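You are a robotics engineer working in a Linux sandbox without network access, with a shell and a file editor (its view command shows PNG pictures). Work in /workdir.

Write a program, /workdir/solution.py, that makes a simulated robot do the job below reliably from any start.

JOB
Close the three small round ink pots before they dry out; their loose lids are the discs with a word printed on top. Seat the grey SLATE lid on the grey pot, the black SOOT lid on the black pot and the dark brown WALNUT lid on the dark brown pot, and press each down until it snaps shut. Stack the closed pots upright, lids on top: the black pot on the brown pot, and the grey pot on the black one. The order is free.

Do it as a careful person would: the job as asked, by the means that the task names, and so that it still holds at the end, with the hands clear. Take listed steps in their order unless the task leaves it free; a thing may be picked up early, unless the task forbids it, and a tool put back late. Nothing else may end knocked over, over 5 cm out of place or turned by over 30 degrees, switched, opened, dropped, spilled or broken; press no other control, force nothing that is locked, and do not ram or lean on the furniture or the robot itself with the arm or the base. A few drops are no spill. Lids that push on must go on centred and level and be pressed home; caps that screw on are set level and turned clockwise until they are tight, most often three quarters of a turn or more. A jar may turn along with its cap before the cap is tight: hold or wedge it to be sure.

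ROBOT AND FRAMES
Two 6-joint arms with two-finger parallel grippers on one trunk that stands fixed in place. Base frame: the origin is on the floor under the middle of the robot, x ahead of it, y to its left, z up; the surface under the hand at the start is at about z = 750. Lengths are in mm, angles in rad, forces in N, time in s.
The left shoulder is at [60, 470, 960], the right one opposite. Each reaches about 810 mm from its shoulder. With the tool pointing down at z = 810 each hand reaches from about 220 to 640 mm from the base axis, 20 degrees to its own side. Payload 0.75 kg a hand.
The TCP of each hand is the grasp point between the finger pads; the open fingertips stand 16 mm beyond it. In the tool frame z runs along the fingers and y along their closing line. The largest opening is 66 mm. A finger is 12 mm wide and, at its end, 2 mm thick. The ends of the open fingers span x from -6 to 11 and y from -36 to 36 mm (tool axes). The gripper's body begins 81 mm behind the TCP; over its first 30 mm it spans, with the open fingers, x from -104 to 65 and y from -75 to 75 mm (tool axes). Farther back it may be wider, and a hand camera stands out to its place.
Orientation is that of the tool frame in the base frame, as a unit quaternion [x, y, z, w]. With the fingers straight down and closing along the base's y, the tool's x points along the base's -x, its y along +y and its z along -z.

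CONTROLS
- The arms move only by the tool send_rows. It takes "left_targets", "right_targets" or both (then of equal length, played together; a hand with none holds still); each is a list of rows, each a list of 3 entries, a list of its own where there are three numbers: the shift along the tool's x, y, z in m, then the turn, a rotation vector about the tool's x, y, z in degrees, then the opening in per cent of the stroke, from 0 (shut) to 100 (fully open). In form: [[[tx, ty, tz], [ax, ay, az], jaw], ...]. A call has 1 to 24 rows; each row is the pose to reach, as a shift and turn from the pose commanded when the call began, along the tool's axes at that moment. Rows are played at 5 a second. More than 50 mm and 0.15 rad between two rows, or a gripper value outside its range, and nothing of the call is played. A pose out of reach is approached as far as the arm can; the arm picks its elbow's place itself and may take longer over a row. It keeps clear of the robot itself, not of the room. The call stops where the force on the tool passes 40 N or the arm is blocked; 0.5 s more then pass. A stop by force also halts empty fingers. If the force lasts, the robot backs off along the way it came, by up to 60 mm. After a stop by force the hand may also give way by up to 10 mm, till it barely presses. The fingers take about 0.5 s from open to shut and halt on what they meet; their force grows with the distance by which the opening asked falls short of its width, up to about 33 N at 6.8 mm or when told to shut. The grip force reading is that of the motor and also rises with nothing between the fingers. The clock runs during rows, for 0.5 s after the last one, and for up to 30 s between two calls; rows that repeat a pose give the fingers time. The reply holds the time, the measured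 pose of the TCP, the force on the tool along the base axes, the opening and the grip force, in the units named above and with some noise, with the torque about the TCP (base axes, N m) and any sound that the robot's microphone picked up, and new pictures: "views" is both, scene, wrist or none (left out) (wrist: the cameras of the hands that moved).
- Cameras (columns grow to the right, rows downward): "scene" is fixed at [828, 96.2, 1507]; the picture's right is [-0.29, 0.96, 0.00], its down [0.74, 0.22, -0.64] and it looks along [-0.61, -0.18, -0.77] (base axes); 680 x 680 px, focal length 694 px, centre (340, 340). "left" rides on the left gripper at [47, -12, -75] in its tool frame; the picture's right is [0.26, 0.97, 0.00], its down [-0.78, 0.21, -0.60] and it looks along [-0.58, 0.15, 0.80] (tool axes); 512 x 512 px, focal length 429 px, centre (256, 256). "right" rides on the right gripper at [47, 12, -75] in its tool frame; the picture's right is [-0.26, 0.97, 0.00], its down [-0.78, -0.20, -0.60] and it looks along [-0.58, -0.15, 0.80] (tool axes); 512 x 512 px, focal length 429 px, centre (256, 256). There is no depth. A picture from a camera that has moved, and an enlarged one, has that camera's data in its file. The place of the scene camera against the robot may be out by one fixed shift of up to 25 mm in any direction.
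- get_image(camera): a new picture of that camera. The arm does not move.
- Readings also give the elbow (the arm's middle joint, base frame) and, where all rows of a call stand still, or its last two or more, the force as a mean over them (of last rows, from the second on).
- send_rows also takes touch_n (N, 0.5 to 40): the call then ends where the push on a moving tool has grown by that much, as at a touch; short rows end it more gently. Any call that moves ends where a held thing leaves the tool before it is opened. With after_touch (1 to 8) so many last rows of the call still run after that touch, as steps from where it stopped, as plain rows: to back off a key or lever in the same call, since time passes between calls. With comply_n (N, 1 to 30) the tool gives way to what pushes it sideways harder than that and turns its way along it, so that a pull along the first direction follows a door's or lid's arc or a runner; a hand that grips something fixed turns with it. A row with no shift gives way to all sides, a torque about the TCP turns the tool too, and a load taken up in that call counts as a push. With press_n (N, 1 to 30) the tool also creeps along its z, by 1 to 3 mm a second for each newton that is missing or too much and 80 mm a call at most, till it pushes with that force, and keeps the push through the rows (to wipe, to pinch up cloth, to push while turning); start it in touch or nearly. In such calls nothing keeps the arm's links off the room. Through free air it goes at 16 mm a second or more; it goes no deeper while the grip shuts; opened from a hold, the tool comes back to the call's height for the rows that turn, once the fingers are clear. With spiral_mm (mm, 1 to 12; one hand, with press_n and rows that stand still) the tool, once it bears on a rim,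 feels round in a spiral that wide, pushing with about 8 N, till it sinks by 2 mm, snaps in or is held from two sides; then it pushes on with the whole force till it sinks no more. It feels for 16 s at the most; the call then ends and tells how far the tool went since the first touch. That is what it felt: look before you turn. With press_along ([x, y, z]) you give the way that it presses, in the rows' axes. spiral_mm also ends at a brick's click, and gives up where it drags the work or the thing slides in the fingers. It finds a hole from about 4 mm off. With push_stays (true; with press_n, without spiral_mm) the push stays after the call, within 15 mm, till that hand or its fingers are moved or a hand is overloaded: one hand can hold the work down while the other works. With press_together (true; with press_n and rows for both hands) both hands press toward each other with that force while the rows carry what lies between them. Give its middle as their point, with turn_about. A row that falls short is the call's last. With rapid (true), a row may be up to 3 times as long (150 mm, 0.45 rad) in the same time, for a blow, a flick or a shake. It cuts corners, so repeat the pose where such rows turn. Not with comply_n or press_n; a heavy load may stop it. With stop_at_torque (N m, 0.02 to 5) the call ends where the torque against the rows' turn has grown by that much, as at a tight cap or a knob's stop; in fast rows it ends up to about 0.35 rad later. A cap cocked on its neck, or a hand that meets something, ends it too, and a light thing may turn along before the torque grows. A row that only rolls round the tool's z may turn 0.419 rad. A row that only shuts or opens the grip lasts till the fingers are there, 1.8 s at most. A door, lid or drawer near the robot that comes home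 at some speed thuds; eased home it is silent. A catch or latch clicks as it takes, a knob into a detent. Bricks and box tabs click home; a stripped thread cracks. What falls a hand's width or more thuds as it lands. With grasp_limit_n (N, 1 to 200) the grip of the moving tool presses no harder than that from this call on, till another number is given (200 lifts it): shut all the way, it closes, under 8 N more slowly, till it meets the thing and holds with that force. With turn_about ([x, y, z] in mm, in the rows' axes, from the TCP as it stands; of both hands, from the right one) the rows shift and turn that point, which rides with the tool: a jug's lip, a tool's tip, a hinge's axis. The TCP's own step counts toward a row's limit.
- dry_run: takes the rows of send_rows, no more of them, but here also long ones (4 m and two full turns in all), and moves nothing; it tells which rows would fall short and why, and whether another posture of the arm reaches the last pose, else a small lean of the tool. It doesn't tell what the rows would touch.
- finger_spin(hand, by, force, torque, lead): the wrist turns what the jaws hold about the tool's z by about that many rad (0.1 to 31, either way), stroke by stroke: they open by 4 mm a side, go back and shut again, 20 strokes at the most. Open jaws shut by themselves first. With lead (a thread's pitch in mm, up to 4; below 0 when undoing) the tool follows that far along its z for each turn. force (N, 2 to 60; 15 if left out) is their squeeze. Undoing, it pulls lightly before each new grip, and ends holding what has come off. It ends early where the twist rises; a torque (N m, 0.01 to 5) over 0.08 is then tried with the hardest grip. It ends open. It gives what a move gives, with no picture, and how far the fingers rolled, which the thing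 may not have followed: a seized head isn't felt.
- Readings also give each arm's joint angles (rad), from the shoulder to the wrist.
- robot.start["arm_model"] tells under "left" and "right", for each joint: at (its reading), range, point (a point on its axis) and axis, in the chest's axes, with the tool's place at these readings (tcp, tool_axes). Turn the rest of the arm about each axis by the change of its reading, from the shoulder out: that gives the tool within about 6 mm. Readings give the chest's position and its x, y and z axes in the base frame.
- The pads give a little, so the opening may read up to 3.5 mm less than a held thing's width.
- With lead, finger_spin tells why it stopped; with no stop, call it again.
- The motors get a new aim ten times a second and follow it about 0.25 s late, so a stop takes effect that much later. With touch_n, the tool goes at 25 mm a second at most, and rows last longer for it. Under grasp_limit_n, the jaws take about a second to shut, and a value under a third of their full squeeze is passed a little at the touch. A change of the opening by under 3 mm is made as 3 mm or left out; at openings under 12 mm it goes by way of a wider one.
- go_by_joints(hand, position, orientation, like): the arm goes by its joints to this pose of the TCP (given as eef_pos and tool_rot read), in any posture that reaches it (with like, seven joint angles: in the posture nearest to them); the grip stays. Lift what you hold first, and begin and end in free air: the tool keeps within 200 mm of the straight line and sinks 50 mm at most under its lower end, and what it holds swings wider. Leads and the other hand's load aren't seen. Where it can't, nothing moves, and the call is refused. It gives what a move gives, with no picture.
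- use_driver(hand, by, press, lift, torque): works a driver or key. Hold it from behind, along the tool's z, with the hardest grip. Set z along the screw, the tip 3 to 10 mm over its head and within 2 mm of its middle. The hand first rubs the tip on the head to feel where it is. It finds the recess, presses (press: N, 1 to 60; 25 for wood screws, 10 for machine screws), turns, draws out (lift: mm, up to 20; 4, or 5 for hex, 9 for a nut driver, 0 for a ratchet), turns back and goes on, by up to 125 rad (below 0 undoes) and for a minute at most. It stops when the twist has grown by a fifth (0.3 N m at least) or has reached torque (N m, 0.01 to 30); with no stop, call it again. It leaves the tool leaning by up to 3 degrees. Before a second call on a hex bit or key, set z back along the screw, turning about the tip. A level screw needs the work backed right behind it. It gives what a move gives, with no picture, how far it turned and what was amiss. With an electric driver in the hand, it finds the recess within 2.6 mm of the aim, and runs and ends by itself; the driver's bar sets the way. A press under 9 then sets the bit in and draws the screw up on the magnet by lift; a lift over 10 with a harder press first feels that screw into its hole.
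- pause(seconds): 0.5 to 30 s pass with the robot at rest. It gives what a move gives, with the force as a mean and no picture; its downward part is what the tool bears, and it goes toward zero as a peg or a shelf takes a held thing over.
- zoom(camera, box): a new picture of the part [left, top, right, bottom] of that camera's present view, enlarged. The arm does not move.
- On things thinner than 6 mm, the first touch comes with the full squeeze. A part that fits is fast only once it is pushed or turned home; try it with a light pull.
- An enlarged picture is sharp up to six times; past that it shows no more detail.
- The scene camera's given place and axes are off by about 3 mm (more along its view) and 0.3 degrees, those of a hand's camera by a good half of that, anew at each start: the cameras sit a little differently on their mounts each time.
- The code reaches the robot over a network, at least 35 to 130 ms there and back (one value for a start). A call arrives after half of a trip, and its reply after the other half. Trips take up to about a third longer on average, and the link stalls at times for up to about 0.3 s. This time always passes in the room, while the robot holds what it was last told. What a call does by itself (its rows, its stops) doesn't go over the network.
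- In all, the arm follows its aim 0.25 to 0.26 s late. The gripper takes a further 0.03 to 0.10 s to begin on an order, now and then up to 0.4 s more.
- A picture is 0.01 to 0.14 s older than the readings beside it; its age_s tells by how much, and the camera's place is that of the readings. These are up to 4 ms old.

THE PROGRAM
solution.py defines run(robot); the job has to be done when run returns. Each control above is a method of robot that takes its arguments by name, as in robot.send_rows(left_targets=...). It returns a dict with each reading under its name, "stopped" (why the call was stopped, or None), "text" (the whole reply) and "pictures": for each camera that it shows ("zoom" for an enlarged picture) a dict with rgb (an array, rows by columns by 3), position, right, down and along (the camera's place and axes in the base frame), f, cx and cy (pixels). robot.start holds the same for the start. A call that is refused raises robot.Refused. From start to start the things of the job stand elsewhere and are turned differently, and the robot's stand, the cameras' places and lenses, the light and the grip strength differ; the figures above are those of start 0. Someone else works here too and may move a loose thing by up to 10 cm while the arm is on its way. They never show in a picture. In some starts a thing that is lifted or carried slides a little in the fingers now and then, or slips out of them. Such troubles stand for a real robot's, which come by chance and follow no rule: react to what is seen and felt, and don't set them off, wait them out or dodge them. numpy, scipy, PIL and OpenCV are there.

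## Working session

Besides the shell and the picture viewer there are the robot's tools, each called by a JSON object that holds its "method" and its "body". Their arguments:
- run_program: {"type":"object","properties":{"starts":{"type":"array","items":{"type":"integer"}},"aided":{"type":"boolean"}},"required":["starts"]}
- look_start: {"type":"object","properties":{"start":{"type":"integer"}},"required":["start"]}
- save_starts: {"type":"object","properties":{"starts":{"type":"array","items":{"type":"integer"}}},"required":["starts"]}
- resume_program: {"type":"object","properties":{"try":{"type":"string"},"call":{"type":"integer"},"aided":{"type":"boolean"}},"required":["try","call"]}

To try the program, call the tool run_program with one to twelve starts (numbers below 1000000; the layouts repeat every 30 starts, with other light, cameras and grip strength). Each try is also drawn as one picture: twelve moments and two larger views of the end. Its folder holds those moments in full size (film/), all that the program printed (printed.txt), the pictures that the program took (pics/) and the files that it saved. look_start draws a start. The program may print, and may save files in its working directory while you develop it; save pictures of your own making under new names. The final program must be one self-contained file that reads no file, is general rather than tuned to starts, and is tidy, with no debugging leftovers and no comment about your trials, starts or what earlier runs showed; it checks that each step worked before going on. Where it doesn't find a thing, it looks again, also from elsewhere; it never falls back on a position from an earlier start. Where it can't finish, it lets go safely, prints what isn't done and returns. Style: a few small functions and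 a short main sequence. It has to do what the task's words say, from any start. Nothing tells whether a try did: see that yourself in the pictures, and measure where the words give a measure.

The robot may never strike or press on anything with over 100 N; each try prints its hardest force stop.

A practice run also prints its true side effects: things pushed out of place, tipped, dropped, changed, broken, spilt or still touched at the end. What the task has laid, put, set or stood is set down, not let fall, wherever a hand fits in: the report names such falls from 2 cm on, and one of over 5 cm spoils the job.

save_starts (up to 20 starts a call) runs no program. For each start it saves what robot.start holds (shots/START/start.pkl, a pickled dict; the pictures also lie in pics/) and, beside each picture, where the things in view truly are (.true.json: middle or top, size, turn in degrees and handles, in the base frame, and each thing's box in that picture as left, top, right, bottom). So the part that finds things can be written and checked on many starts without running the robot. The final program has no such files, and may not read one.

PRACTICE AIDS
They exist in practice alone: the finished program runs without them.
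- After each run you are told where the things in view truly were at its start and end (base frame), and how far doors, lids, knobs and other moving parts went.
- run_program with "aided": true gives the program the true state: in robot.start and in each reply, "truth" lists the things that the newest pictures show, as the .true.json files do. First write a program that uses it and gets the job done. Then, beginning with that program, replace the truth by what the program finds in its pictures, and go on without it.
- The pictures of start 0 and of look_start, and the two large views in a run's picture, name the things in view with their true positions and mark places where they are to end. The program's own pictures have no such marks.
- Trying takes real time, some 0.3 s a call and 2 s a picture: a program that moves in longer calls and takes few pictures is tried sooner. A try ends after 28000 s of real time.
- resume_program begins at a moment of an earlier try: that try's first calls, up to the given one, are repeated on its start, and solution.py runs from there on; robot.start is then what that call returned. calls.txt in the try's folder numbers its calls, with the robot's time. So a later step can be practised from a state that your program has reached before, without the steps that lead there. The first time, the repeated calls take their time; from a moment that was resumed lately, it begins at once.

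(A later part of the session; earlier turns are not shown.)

View /workdir/dev/m.png

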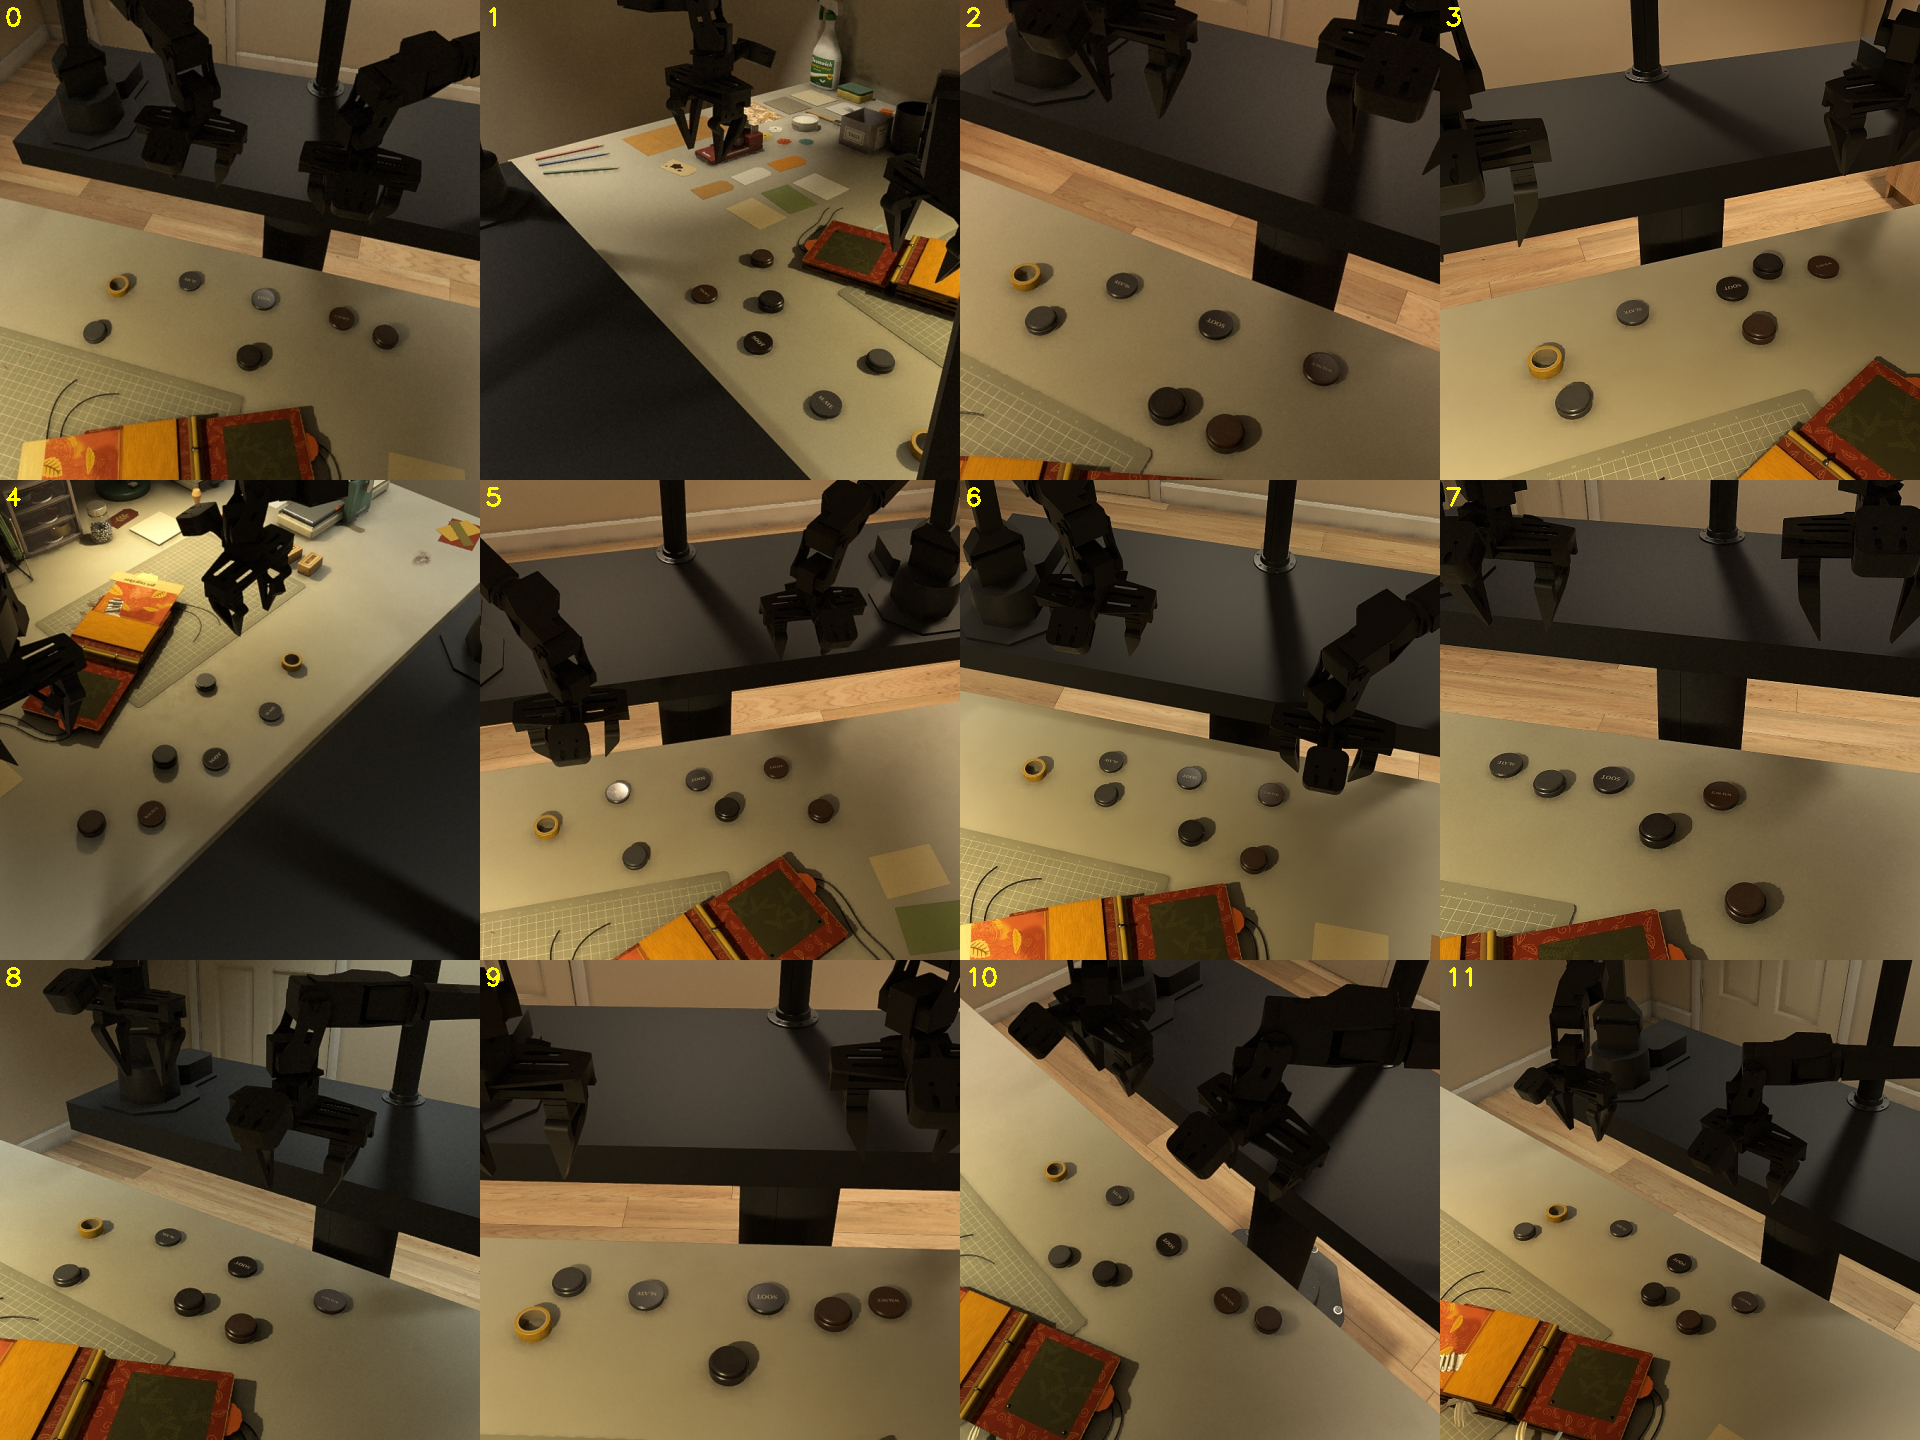

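```bash
cd /workdir; cat > dev/summ.py <<'E'
import pickle, json, numpy as np
def truth(s):
    T={}
    for c in ['scene','left','right']:
        for t in json.load(open(f'shots/{s}/pics/000_{c}.true.json'))['things']:
            T.setdefault(t['name'],t)
    return T
if __name__=='__main__':
  for s in range(32):
    T=truth(s)
    st=pickle.load(open(f'shots/{s}/start.pkl','rb'))
    g=lambda n: tuple(int(v) for v in T[n]['centre'][:2]) if n in T else None
    P=[g(n) for n in T if 'ink' in n or 'washi' in n]
    P=np.array(P); D=np.linalg.norm(P[:,None]-P[None],axis=2)+np.eye(len(P))*999
    print(s, st['pictures']['scene']['position'].astype(int), 'W',g('walnut ink pot'),'K',g('soot ink pot'),'G',g('slate ink pot'),'Klid',g('soot ink pot lid'), 'mind',int(D.min()), T['soot ink pot']['foot_top_z'])
E
python3 dev/summ.py
cat > dev/crop.py <<'E'
import pickle, json, numpy as np, cv2
rows=[]
for s in [2,3,7,9,14,16]:
    st=pickle.load(open(f'shots/{s}/start.pkl','rb'))
    im=st['pictures']['scene']['rgb']
    T={t['name']:t for t in json.load(open(f'shots/{s}/pics/000_scene.true.json'))['things']}
    r=[]
    for n in ['walnut ink pot','soot ink pot','slate ink pot','walnut ink pot lid','soot ink pot lid','slate ink pot lid']:
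        b=T[n]['box']; c=((b[0]+b[2])/2,(b[1]+b[3])/2)
        cr=cv2.getRectSubPix(im,(80,80),c)
        cr=(255*(cr/255.)**0.6).astype(np.uint8)
        r.append(cv2.resize(cr,(240,240),interpolation=cv2.INTER_CUBIC))
    rows.append(np.hstack(r))
cv2.imwrite('dev/m.png',np.vstack(rows)[:,:,::-1])
E
python3 dev/crop.py
```

```text
0 [ 828   96 1507] W (376, 216) K (478, 7) G (506, -257) Klid (360, 0) mind 77 [750.0, 768.0]
1 [ -77 -496 1343] W (448, 108) K (383, 7) G (426, -182) Klid (310, -50) mind 92 [750.0, 768.0]
2 [ 802  204 1383] W (489, 76) K (490, 4) G (458, -197) Klid (360, 0) mind 72 [750.0, 768.0]
3 [ 896 -310 1316] W (443, -49) K (337, 14) G (475, -289) Klid (360, -50) mind 68 [750.0, 768.0]
4 [ -56  326 1497] W (363, 214) K (373, 56) G (445, -110) Klid (310, 0) mind 84 [750.0, 768.0]
5 [1043 -148 1688] W (464, 140) K (432, -13) G (492, -174) Klid (360, -50) mind 80 [750.0, 768.0]
6 [ 933  122 1695] W (437, 85) K (414, -20) G (378, -175) Klid (310, -50) mind 69 [750.0, 768.0]
7 [ 930  143 1299] W (558, 136) K (483, 27) G (433, -122) Klid (410, -50) mind 71 [750.0, 768.0]
8 [ 886  271 1273] W (468, 15) K (465, -69) G (512, -254) Klid (360, -50) mind 84 [750.0, 768.0]
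9 [ 863  -86 1357] W (382, 25) K (456, -91) G (344, -284) Klid (360, -50) mind 68 [750.0, 768.0]
10 [ 614  352 1517] W (339, 206) K (471, -28) G (506, -106) Klid (360, 0) mind 69 [750.0, 768.0]
11 [ 974  476 1590] W (452, 48) K (445, -34) G (481, -319) Klid (360, -50) mind 71 [750.0, 768.0]
12 [ 649 -528 1389] W (543, 126) K (391, -69) G (560, -191) Klid (410, 0) mind 71 [750.0, 768.0]
13 [1105  495 1417] W (510, 3) K (428, -116) G (540, -120) Klid (410, -50) mind 68 [750.0, 768.0]
14 [ 878 -203 1263] W (383, 77) K (491, -19) G (432, -148) Klid (360, 0) mind 67 [750.0, 768.0]
15 [ 872 -187 1459] W (407, 209) K (485, -59) G (489, -287) Klid (360, -50) mind 82 [750.0, 768.0]
16 [ 881  -29 1334] W (480, 120) K (440, -92) G (434, -213) Klid (360, -100) mind 78 [750.0, 768.0]
17 [  322 -1043  1443] W (315, 150) K (421, -24) G (461, -261) Klid (310, -50) mind 60 [750.0, 768.0]
18 [ 757  460 1358] W (451, 162) K (387, -158) G (528, -376) Klid (410, -100) mind 62 [750.0, 768.0]
19 [-108 -497 1247] W (454, 153) K (504, -64) G (422, -233) Klid (360, -50) mind 75 [750.0, 768.0]
20 [  10  323 1429] W (407, 59) K (405, -36) G (382, -193) Klid (310, -100) mind 85 [750.0, 768.0]
21 [  28  297 1487] W (391, 83) K (457, -104) G (445, -211) Klid (310, -50) mind 81 [750.0, 768.0]
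22 [ 738  823 1508] W (465, 170) K (463, 71) G (511, -157) Klid (360, 0) mind 99 [750.0, 768.0]
23 [ 840 -234 1351] W (457, 73) K (446, -179) G (394, -107) Klid (360, -50) mind 66 [750.0, 768.0]
24 [ 774  246 1413] W (436, 86) K (482, -62) G (511, -247) Klid (360, -50) mind 76 [750.0, 768.0]
25 [ 744 -215 1508] W (418, 102) K (497, -170) G (464, -277) Klid (360, -100) mind 84 [750.0, 768.0]
26 [ 801  296 1352] W (513, 132) K (481, -103) G (473, -222) Klid (360, -100) mind 114 [750.0, 768.0]
27 [-115 -517 1266] W (388, 210) K (431, 76) G (445, -160) Klid (310, -50) mind 121 [750.0, 768.0]
28 [ -26  445 1257] W (509, -18) K (503, -85) G (483, -201) Klid (410, -50) mind 67 [750.0, 768.0]
29 [ 752   52 1491] W (442, 142) K (373, -34) G (458, -233) Klid (310, -50) mind 65 [750.0, 768.0]
30 [ 656  304 1548] W (376, 216) K (478, 7) G (506, -257) Klid (360, 0) mind 77 [750.0, 768.0]
31 [ 598  430 1336] W (448, 108) K (383, 7) G (426, -182) Klid (310, -50) mind 92 [750.0, 768.0]
```

View /workdir/dev/m.png

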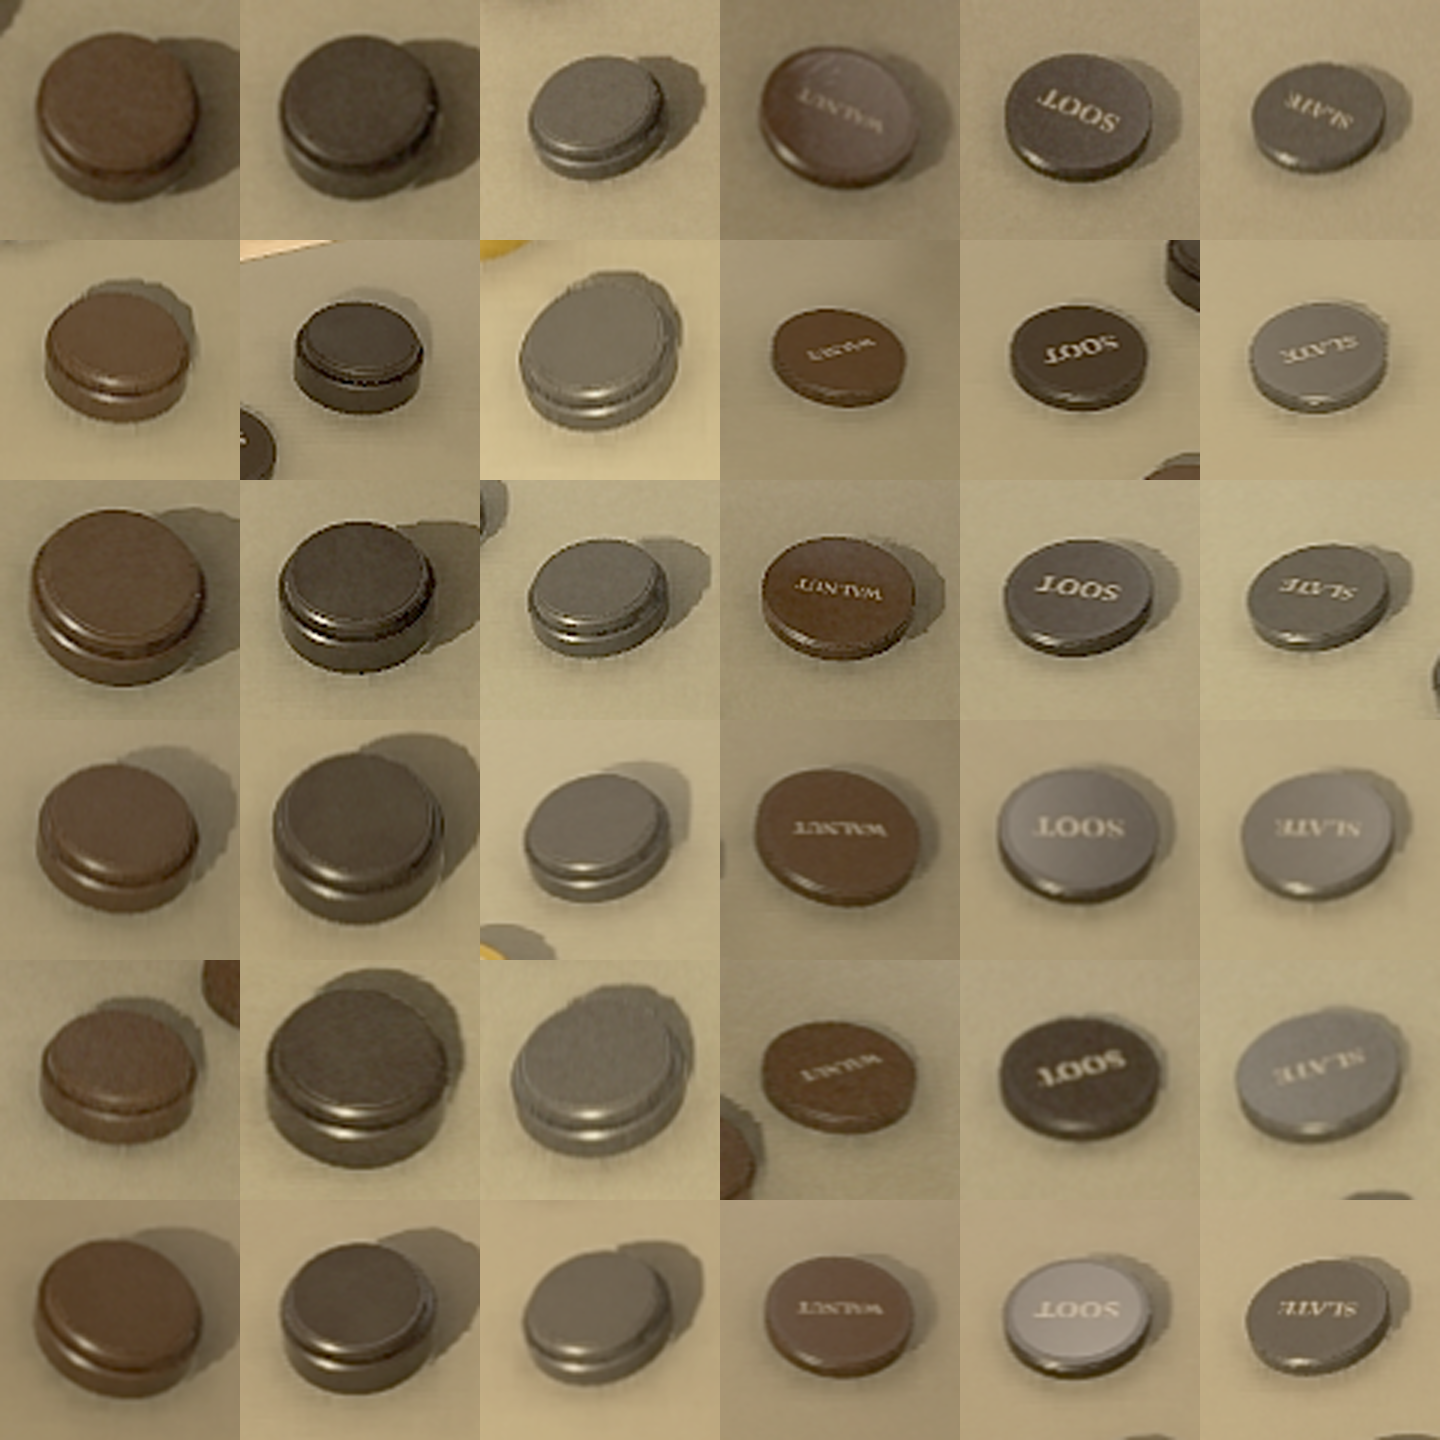

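```bash
cd /workdir; cat > solution.py <<'E'
import numpy as np, pickle, os, sys
from scipy.spatial.transform import Rotation as Rot
np.set_printoptions(precision=2, suppress=True, linewidth=160)
SH={'left':np.array([60,470.]),'right':np.array([60,-470.])}
def frame(yaw,tilt):
    return Rot.from_euler('z',yaw).as_matrix()@Rot.from_euler('y',-tilt).as_matrix()@np.diag([-1.,1,-1])
class Arm:
    def __init__(s,robot,h):
        s.r=robot;s.h=h;s.read(robot.start);s.cp=s.p.copy();s.cR=s.R.copy();s.log=[]
    def read(s,o):
        s.o=o;s.p=np.array(o[s.h+'_eef_pos']);s.R=Rot.from_quat(o[s.h+'_tool_rot']).as_matrix()
    def go(s,p,R,jaw=100,step=30,views='none',hold=0,**kw):
        d=s.cR.T@(p-s.cp);w=Rot.from_matrix(s.cR.T@R).as_rotvec()
        n=int(max(1,np.ceil(np.linalg.norm(d)/step),np.ceil(np.linalg.norm(w)/0.12)))
        rows=[[list(d/1000*k/n),list(np.degrees(w)*k/n),jaw] for k in list(range(1,n+1))+[n]*hold]
        o=s.r.send_rows(**{s.h+'_targets':rows},views=views,**kw)
        s.cp=p.copy();s.cR=R.copy();s.read(o)
        print('t',o['clock'],'cmd',p,'err',s.p-p,'rot',np.degrees(Rot.from_matrix(s.R@R.T).as_rotvec()),'F',o[s.h+'_ft_force'],o['stopped'])
        s.log.append((p,R,o))
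        return o
def run(robot):
    print(os.getcwd(), sys.path, os.path.exists('/workdir/dev'))
    T={t['name']:t for t in robot.start['truth']} if isinstance(robot.start['truth'],list) else robot.start['truth']
    print(type(robot.start['truth']), str(robot.start['truth'])[:300])
    sc=robot.start['pictures']['scene']
    out={}
    for n,c in [('wp',(376,216,758)),('kp',(478,7,759)),('gp',(506,-257,757)),('wl',(360,140,753)),('kl',(360,0,753)),('gl',(360,-140,753))]:
        d=np.array(c)-sc['position'];u=sc['cx']+sc['f']*d@sc['right']/(d@sc['along']);v=sc['cy']+sc['f']*d@sc['down']/(d@sc['along'])
        o=robot.zoom(camera='scene',box=[int(u-56),int(v-56),int(u+56),int(v+56)])
        out[n]=o
    print(o.keys(), o['text'], {k:(v if k!='rgb' else v.shape) for k,v in o['pictures']['zoom'].items()})
    a=Arm(robot,'left')
    for c in [np.array([360,140,757.]),np.array([376,216,766.])]:
      yaw=np.arctan2(*(c[:2]-SH['left'])[::-1])
      for tilt in [0,25]:
        R=frame(yaw,np.radians(tilt))
        for h in [100,60,40]:
            o=a.go(c+[0,0,h],R,views='both' if h==40 else 'wrist')
    print(o['text'])
    for k in range(8):
        a.go(a.cp+[1,0,0],a.cR)
    for k in range(8):
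        a.go(a.cp-[1,0,0],a.cR)
    for k in range(8):
        a.go(a.cp+[0,0,1],a.cR)
    for k in range(8):
        a.go(a.cp-[0,0,1],a.cR)
    for j in [70,40,0]:
        a.go(a.cp,a.cR,jaw=j,views='wrist')
    pickle.dump((out,a.log),open('log.pkl','wb'))
E
```

```text
(no output)
```

{"method": "run_program", "body": {"starts": [0], "aided": true}}

```text
start 0: the program ran to its end; ended at 41 s after 53 calls; force stops 0; side effects: none; picture: runs/003_start0/film.png
truly, at the start (base frame, mm): walnut ink pot middle [376.0, 216.0, 758.0], turned 160.0 degrees; soot ink pot middle [478.0, 7.0, 759.0], turned -116.0 degrees; slate ink pot middle [506.0, -257.0, 757.0], turned -66.0 degrees; walnut ink pot lid middle [360.0, 140.0, 753.0], turned -90.0 degrees; soot ink pot lid middle [360.0, 0.0, 753.0], turned -90.0 degrees; slate ink pot lid middle [360.0, -140.0, 753.0], turned -90.0 degrees; washi tape roll middle [410.0, -260.0, 757.0], turned -90.0 degrees; journal card middle [635.0, 79.0, 766.0], turned 114.0 degrees; red album page middle [644.0, 63.0, 766.0], turned to 180.5 degrees (shut 0.0, open 180.0); album cover middle [642.0, 63.0, 756.0], turned to 180.5 degrees (shut 0.0, open 180.0); album tie middle [643.0, 181.0, 752.0]; chipboard card middle [595.0, 295.0, 750.0], turned -87.0 degrees; album tie middle [662.0, 173.0, 752.0]; album tie middle [659.0, -207.0, 753.0]; striped album page middle [710.0, -83.0, 782.0], turned to -0.0 degrees (shut 0.0, open 180.0); album tie middle [678.0, -230.0, 753.0]
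truly, at the end (base frame, mm): walnut ink pot middle [376.0, 216.0, 758.0], turned 160.0 degrees; soot ink pot middle [478.0, 7.0, 759.0], turned -116.0 degrees; slate ink pot middle [506.0, -257.0, 757.0], turned -66.0 degrees; walnut ink pot lid middle [360.0, 140.0, 753.0], turned -90.0 degrees; soot ink pot lid middle [360.0, 0.0, 753.0], turned -90.0 degrees; slate ink pot lid middle [360.0, -140.0, 753.0], turned -90.0 degrees; chipboard card middle [595.0, 295.0, 750.0], turned -87.0 degrees; album tie middle [643.0, 181.0, 752.0]; washi tape roll middle [410.0, -260.0, 757.0], turned -90.0 degrees; album tie middle [662.0, 173.0, 752.0]; journal card middle [635.0, 79.0, 766.0], turned 114.0 degrees; red album page middle [644.0, 63.0, 766.0], turned to 180.5 degrees (shut 0.0, open 180.0); album cover middle [642.0, 63.0, 756.0], turned to 180.5 degrees (shut 0.0, open 180.0); album tie middle [659.0, -207.0, 753.0]; striped album page middle [710.0, -83.0, 782.0], turned to -0.0 degrees (shut 0.0, open 180.0); album tie middle [678.0, -230.0, 753.0]
truly, parts that move: red album page turns from 0 (shut) to 180 (open) degrees: 180.5 at the start, 180.5 to 180.5 on the way, 180.5 at the end; album cover turns from 0 (shut) to 180 (open) degrees: 180.5 at the start, 180.5 to 180.5 on the way, 180.5 at the end; striped album page turns from 0 (shut) to 180 (open) degrees: -0 at the start, -0 to -0 on the way, -0 at the end; olive album page turns from 0 (shut) to 180 (open) degrees: -0 at the start, -0 to -0 on the way, -0 at the end
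 0.5 -1.5  3.8] rot [-0.64 -0.16 -0.25] F [-2.1, 2.8, 1.1] None
t 21.9 cmd [381. 216. 806.] err [ 1.4 -1.5  3.7] rot [-0.64 -0.14 -0.21] F [0.3, 1.5, 2.0] None
t 22.7 cmd [380. 216. 806.] err [ 1.9 -2.   3.6] rot [-0.49 -0.07 -0.2 ] F [4.9, -1.5, 2.4] None
t 23.4 cmd [379. 216. 806.] err [ 2.6 -2.1  3.7] rot [-0.49 -0.07 -0.2 ] F [7.1, -3.4, 1.6] None
t 24.2 cmd [378. 216. 806.] err [ 2.2 -2.2  3.1] rot [-0.46  0.04 -0.2 ] F [6.1, -3.3, 2.3] None
t 24.9 cmd [377. 216. 806.] err [ 2.  -1.4  1.9] rot [-0.46  0.04 -0.2 ] F [6.4, -4.6, 1.7] None
t 25.7 cmd [376. 216. 806.] err [ 1.1 -1.3  0.9] rot [-0.33  0.14 -0.05] F [7.3, -3.3, 0.2] None
t 26.4 cmd [376. 216. 807.] err [ 1.  -1.2 -0.2] rot [-0.31  0.11 -0.19] F [6.1, -2.8, -2.1] None
t 27.2 cmd [376. 216. 808.] err [ 0.8 -1.1 -1.2] rot [-0.31  0.11 -0.19] F [6.3, -3.3, -3.1] None
t 28.2 cmd [376. 216. 809.] err [ 0.2 -0.6 -2.6] rot [-0.25  0.35 -0.06] F [5.7, -3.0, -6.5] None
t 28.9 cmd [376. 216. 810.] err [-0.6 -0.5 -3.8] rot [-0.04  0.54 -0.12] F [5.1, -3.2, -6.8] None
t 29.7 cmd [376. 216. 811.] err [-1.  -0.2 -5. ] rot [-0.03  0.65 -0.03] F [6.4, -5.3, -9.0] None
t 30.4 cmd [376. 216. 812.] err [-1.4  0.1 -6.1] rot [ 0.11  0.72 -0.01] F [5.7, -5.0, -9.5] None
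t 31.2 cmd [376. 216. 813.] err [-1.7  0.4 -6.4] rot [ 0.17  0.82 -0.13] F [6.1, -3.7, -8.9] None
t 31.9 cmd [376. 216. 814.] err [-1.9  0.5 -6.5] rot [ 0.17  0.82 -0.13] F [6.9, -3.5, -8.7] None
t 32.7 cmd [376. 216. 813.] err [-2.   0.5 -5.2] rot [ 0.17  0.82 -0.13] F [6.3, -3.9, -9.3] None
t 33.5 cmd [376. 216. 812.] err [-2.   0.6 -4.1] rot [ 0.17  0.82 -0.13] F [6.4, -4.4, -6.5] None
t 34.2 cmd [376. 216. 811.] err [-2.   0.6 -3.1] rot [ 0.17  0.82 -0.13] F [6.9, -5.0, -3.7] None
t 35.0 cmd [376. 216. 810.] err [-1.5  0.2 -1.8] rot [-0.05  0.51 -0.16] F [4.5, -3.2, -1.8] None
t 35.7 cmd [376. 216. 809.] err [-1.1 -0.3 -0.5] rot [-0.15  0.31 -0.04] F [4.3, -5.2, -0.8] None
t 36.5 cmd [376. 216. 808.] err [-0.5 -0.9  1.1] rot [-0.29  0.24 -0.05] F [3.9, -1.7, 0.7] None
t 37.4 cmd [376. 216. 807.] err [ 0.  -1.2  2.3] rot [-0.43  0.17 -0.07] F [4.0, -2.1, 1.7] None
t 38.1 cmd [376. 216. 806.] err [ 0.5 -1.3  3.3] rot [-0.52 -0.06 -0.09] F [4.8, -0.5, 2.7] None
t 39.1 cmd [376. 216. 806.] err [ 0.6 -1.   3.3] rot [-0.31 -0.13 -0.04] F [0.2, 2.7, 1.3] None
t 40.1 cmd [376. 216. 806.] err [ 0.9 -1.6  3.5] rot [-0.61 -0.26  0.03] F [3.2, -3.6, 3.6] None
t 41.0 cmd [376. 216. 806.] err [ 0.9 -1.4  3.4] rot [-0.42 -0.31  0.22] F [-0.2, 1.7, 1.6] None
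```

```bash
cd /workdir; ls runs/003_start0 runs/003_start0/pics | head -80 | tr '\n' ' '; head -c 4500 runs/003_start0/printed.txt
```

```text
<class 'list'> [{'name': 'walnut ink pot', 'centre': [376.0, 216.0, 758.0], 'size': [43.0, 43.0, 16.0], 'yaw': 160.0, 'tilt': 0, 'foot_top_z': [750.0, 766.0]}, {'name': 'soot ink pot', 'centre': [478.0, 7.0, 759.0], 'size': [43.0, 43.0, 18.0], 'yaw': -116.0, 'tilt': 0, 'foot_top_z': [750.0, 768.0]}, {'name': 'slat
dict_keys(['stopped', 'text', '6.07 times; it has an f, cx and cy of its own', 'truth', 'pictures']) 6.07 times; it has an f, cx and cy of its own {'position': array([ 828. ,   96.2, 1507. ]), 'right': array([-0.29,  0.96,  0.  ]), 'down': array([ 0.74,  0.22, -0.64]), 'along': array([-0.61, -0.18, -0.77]), 'f': 4215.1, 'cx': 771.1, 'cy': -60.7, 'age_s': 0.04, 'rgb': (680, 680, 3)}
t 2.4 cmd [360. 140. 857.] err [ 1.5 -2.   7.6] rot [-0.65 -0.34  0.08] F [2.1, -3.6, 7.1] None
t 3.4 cmd [360. 140. 817.] err [ 2.2 -2.4  8. ] rot [-0.76 -0.29  0.08] F [3.8, -2.9, 5.4] None
t 4.2 cmd [360. 140. 797.] err [ 1.9 -3.2  7.2] rot [-0.76 -0.29  0.08] F [4.1, -2.8, 4.6] None
t 5.5 cmd [360. 140. 857.] err [-0.6  0.4 -7. ] rot [0.92 0.75 0.01] F [10.7, -10.4, -3.9] None
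t 6.5 cmd [360. 140. 817.] err [ 2.2 -2.6  8.1] rot [-0.78 -0.42  0.12] F [3.7, -3.1, 6.5] None
t 7.3 cmd [360. 140. 797.] err [ 2.5 -2.9  8.2] rot [-0.85 -0.51  0.24] F [2.8, -3.4, 5.7] None
t 8.7 cmd [376. 216. 866.] err [-3.8  0.2 -9.7] rot [ 0.6   1.   -0.36] F [-2.3, 1.5, -8.6] None
t 9.6 cmd [376. 216. 826.] err [ 2.6 -3.3  7.9] rot [-0.74 -0.71 -0.11] F [3.7, -2.9, 5.3] None
t 10.4 cmd [376. 216. 806.] err [ 2.5 -3.3  8.4] rot [-0.74 -0.71 -0.11] F [3.4, -2.6, 6.4] None
t 11.8 cmd [376. 216. 866.] err [ 0.  -1.8 -5.8] rot [ 0.52  1.05 -0.21] F [10.9, -8.6, -3.7] None
t 12.8 cmd [376. 216. 826.] err [ 2.1 -3.2  7.3] rot [-0.79 -0.44  0.02] F [2.3, -1.6, 6.5] None
t 13.5 cmd [376. 216. 806.] err [ 2.4 -3.5  8.6] rot [-0.84 -0.57 -0.  ] F [4.2, -1.9, 5.7] None
clock: 13.5
left_eef_pos: [378.4, 212.5, 814.6]
left_tool_rot: [0.323, 0.919, -0.077, 0.211]
left_ft_force: [4.2, -1.9, 5.7]
left_moment: [0.23, 0.27, -0.06]
left_opening: 65.9
left_finger_force: 0.0
left_joint angles: [0.677, 0.278, 0.0, 2.21, 0.028, 0.202, -0.028]
left_elbow: [169.0, 382.9, 1232.1]
right_eef_pos: [331.6, -123.1, 995.5]
right_tool_rot: [-0.001, 1.0, -0.005, -0.003]
right_ft_force: [-1.9, -2.0, -0.9]
right_moment: [0.14, -0.05, 0.05]
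right_opening: 65.9
right_finger_force: 0.0
right_joint angles: [0.908, 0.297, 0.0, 1.388, -0.002, 1.468, 0.904]
right_elbow: [148.9, -355.8, 1229.1]
left joints allow a turn about the tool's z of: [2.967, -3.142]
chest position: [0.1, 0.0, 960.1]
chest axes: [[1.0, 0.0, 0.0], [0.0, 1.0, 0.0], [0.0, 0.0, 1.0]]
t 14.3 cmd [377. 216. 806.] err [ 1.1 -3.4  6.8] rot [-0.75 -0.48 -0.22] F [-1.2, 0.2, 4.7] None
t 15.1 cmd [378. 216. 806.] err [ 0.1 -3.3  6.6] rot [-0.75 -0.48 -0.22] F [-2.1, 0.9, 4.3] None
t 15.8 cmd [379. 216. 806.] err [-1.1 -2.7  5. ] rot [-0.68 -0.27 -0.24] F [-7.3, 2.6, 4.3] None
t 16.6 cmd [380. 216. 806.] err [-1.3 -1.9  4.4] rot [-0.64 -0.14 -0.21] F [-6.0, 3.2, 4.5] None
t 17.4 cmd [381. 216. 806.] err [-1.9 -1.5  4.4] rot [-0.68 -0.27 -0.24] F [-8.9, 4.7, 3.8] None
t 18.1 cmd [382. 216. 806.] err [-2.2 -0.6  4.2] rot [-0.64 -0.16 -0.25] F [-10.5, 6.5, 2.5] None
t 18.9 cmd [383. 216. 806.] err [-2.  -1.5  4.2] rot [-0.64 -0.16 -0.25] F [-11.5, 7.3, 2.7] None
t 19.6 cmd [384. 216. 806.] err [-1.8 -1.5  3.7] rot [-0.64 -0.16 -0.25] F [-11.1, 7.1, 3.7] None
t 20.4 cmd [383. 216. 806.] err [-0.6 -1.4  3.7] rot [-0.64 -0.16 -0.25] F [-8.2, 6.7, 2.0] None
t 21.1 cmd [382. 216. 806.] err [ 0.5 -1.5  3.8] rot [-0.64 -0.16 -0.25] F [-2.1, 2.8, 1.1] None
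t 21.9 cmd [381. 216. 806.] err [ 1.4 -1.5  3.7] rot [-0.64 -0.14 -0.21] F [0.3, 1.5, 2.0] None
t 22.7 cmd [380. 216. 806.] err [ 1.9 -2.   3.6] rot [-0.49 -0.07 -0.2 ] F [4.9, -1.5, 2.4] None
t 23.4 cmd [379. 216. 806.] err [ 2.6 -2.1  3.7] rot [-0.49 -0.07 -0.2 ] F [7.1, -3.4, 1.6] None
t 24.2 cmd [378. 216. 806.] err [ 2.2 -2.2  3.1] rot [-0.46  0.04 -0.2 ] F [6.1, -3.3, 2.3] None
t 24.9 cmd [377. 216. 806.] err [ 2.  -1.4  1.9] rot [-0.46  0.04 -0.2 ] F [6.4, -4.6, 1.7] N
```

```bash
cd /workdir; cat > dev/mm.py <<'E'
import sys, cv2, numpy as np
# usage: mm.py out cols size gamma files...
out,cols,size,g=sys.argv[1],int(sys.argv[2]),int(sys.argv[3]),float(sys.argv[4])
ims=[]
for f in sys.argv[5:]:
    im=cv2.imread(f); im=(255*(im/255.)**g).astype(np.uint8)
    im=cv2.resize(im,(size,size),interpolation=cv2.INTER_AREA if im.shape[0]>size else cv2.INTER_CUBIC)
    cv2.putText(im,f.split('/')[-1][:-4],(4,16),0,0.5,(0,255,255),1); ims.append(im)
while len(ims)%cols: ims.append(ims[0]*0)
cv2.imwrite(out,np.vstack([np.hstack(ims[i:i+cols]) for i in range(0,len(ims),cols)]))
E
cd runs/003_start0/pics; python3 ../../../dev/mm.py /workdir/dev/m.png 3 500 0.6 00[1-6]_zoom.png;  python3 ../../../dev/mm.py /workdir/dev/m2.png 3 512 0.6 007_left.png 009_left.png 012_left.png 013_left.png 015_left.png 018_left.png 055_left.png 056_left.png 058_left.png
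```

```text
(no output)
```

View /workdir/dev/m.png

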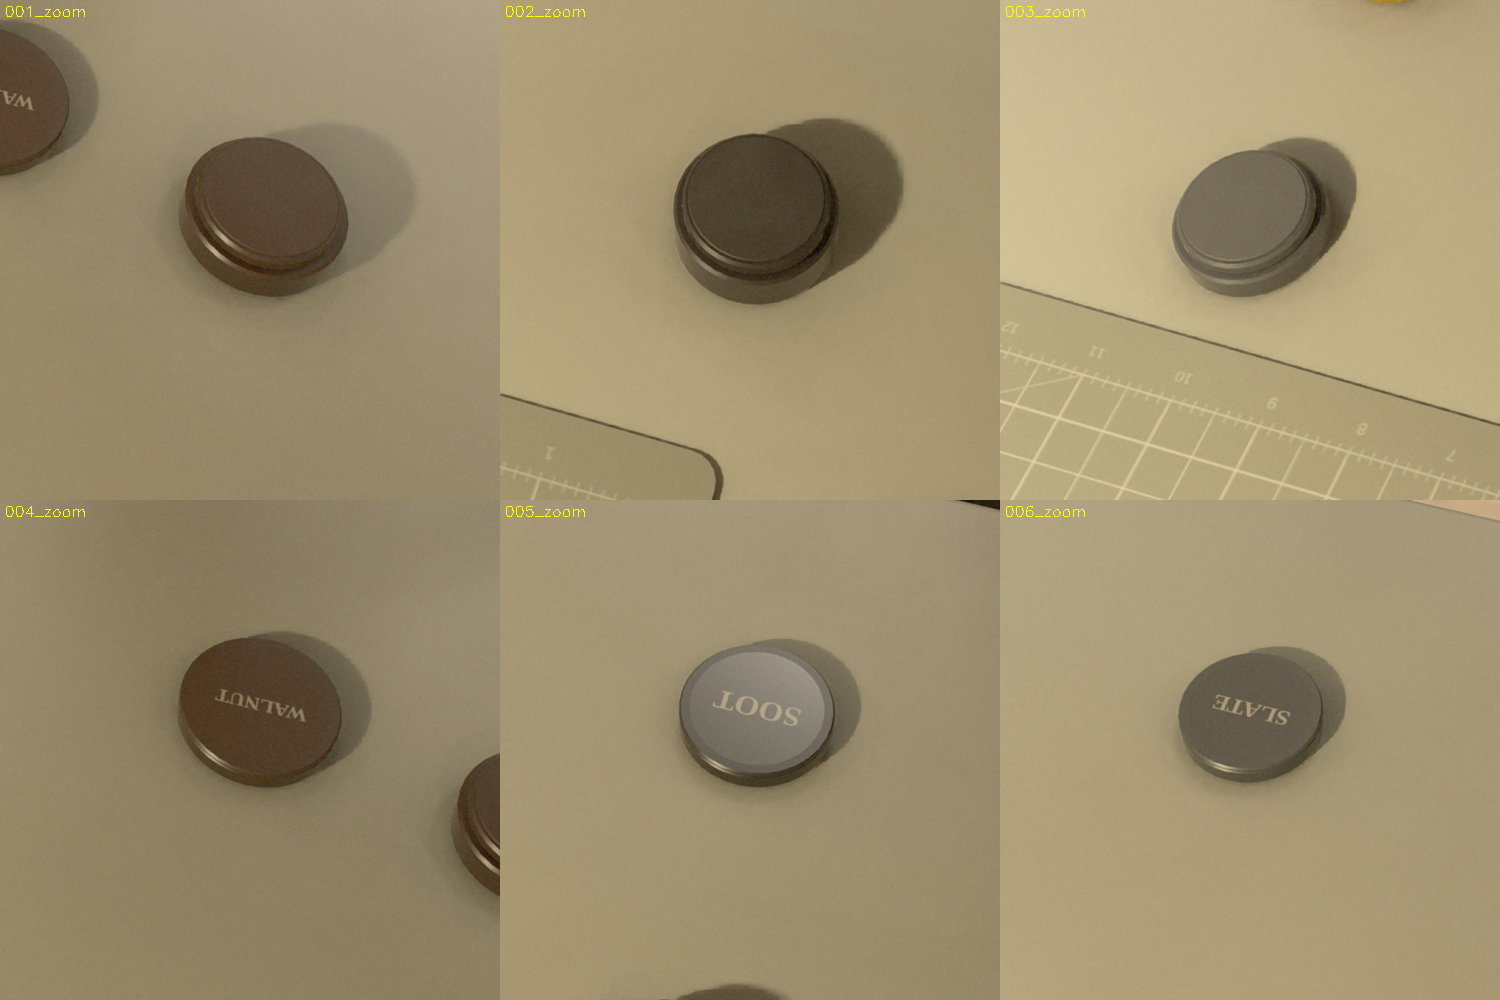

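View /workdir/dev/m2.png

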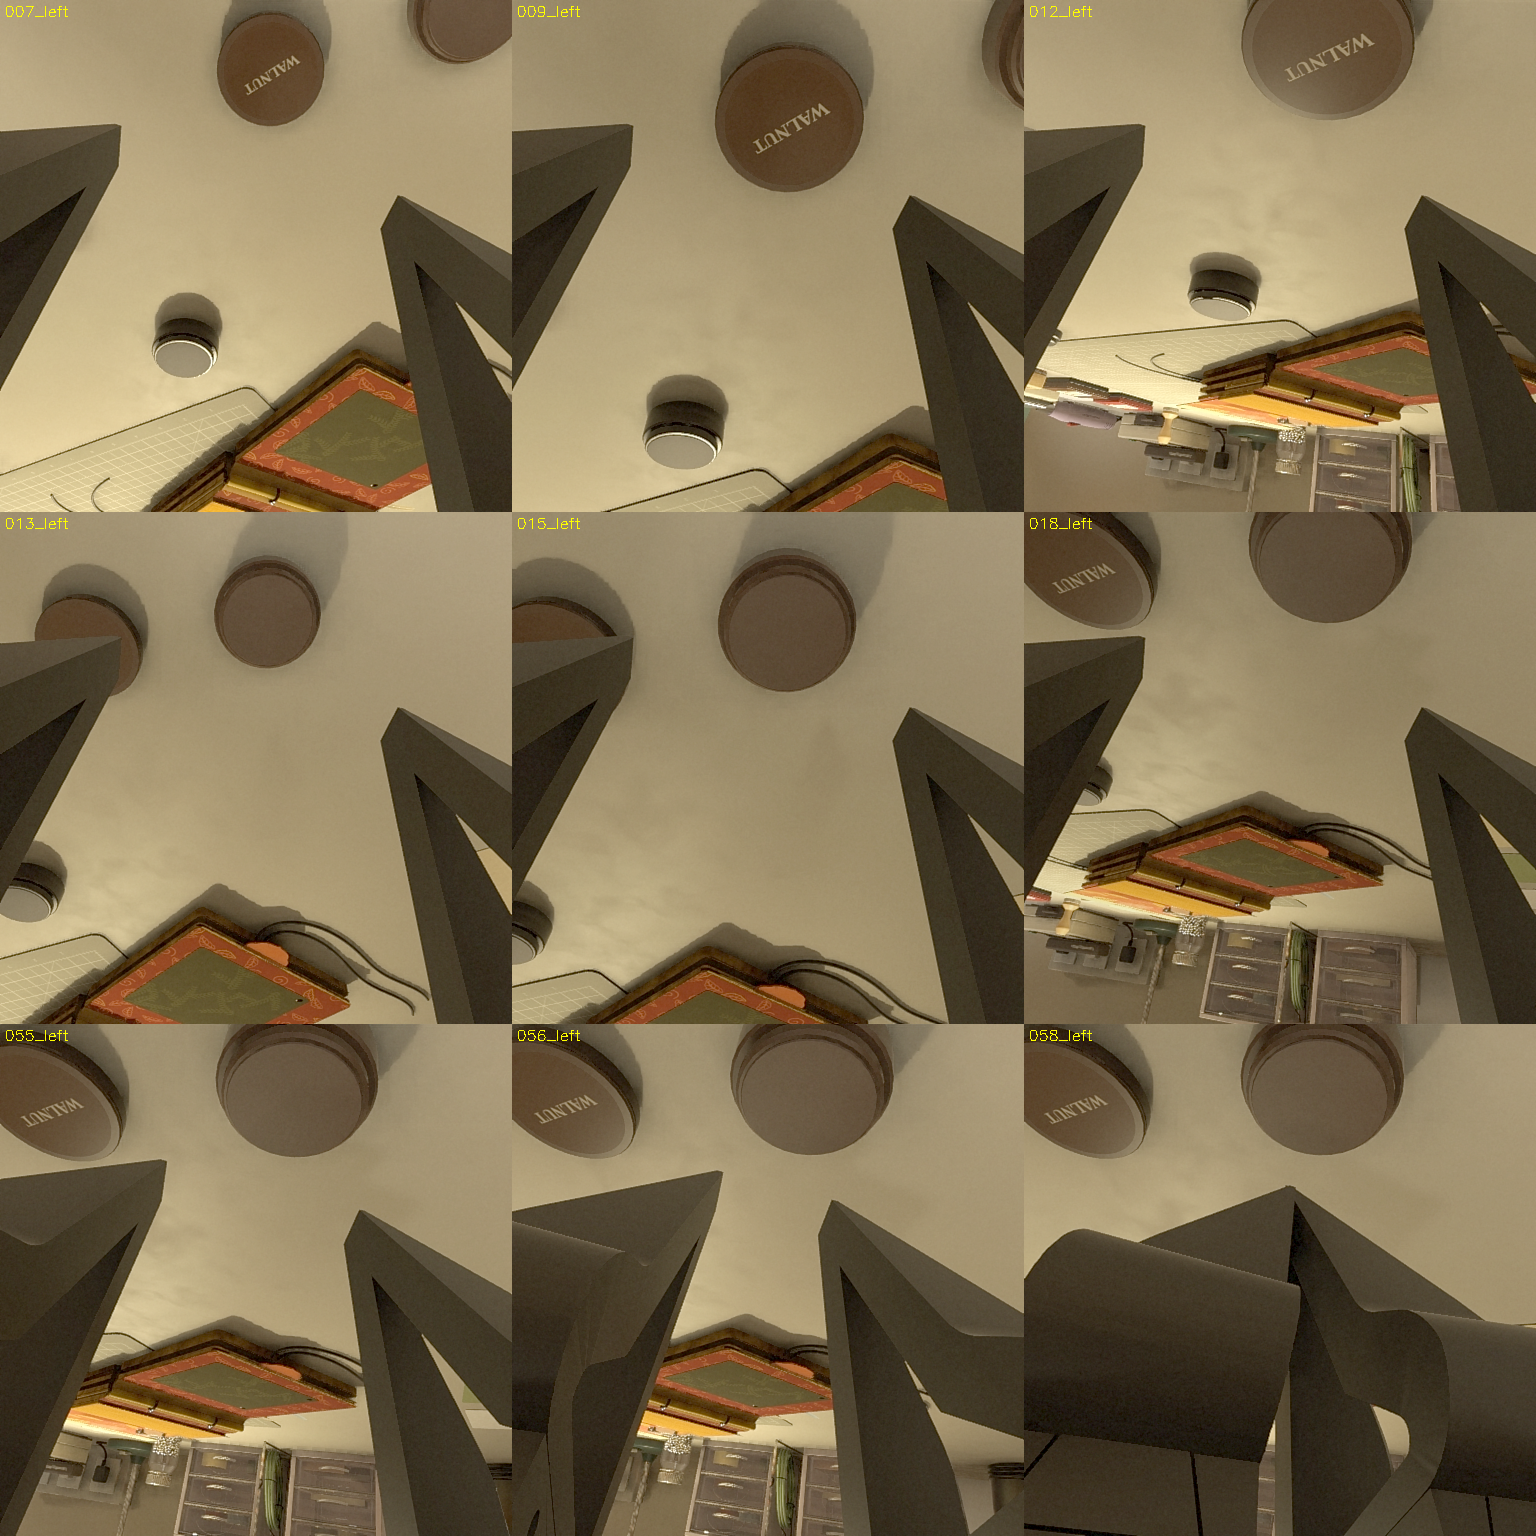

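```bash
cd /workdir; python3 - <<'E'
import cv2, numpy as np
P='runs/003_start0/pics/'
def crop(f,c,r,g=0.5):
    im=cv2.imread(P+f)[max(0,c[1]-r):c[1]+r,max(0,c[0]-r):c[0]+r]
    im=im/np.percentile(im,99.5); im=(255*np.clip(im,0,1)**g).astype(np.uint8)
    return cv2.resize(im,(640,640),interpolation=cv2.INTER_CUBIC)
a=[crop('002_zoom.png',(348,298),130),crop('003_zoom.png',(340,304),130),crop('009_left.png',(170,432),52),crop('012_left.png',(200,292),44)]
cv2.imwrite('dev/m.png',np.vstack([np.hstack(a[:2]),np.hstack(a[2:])]))
E
```

```text
(no output)
```

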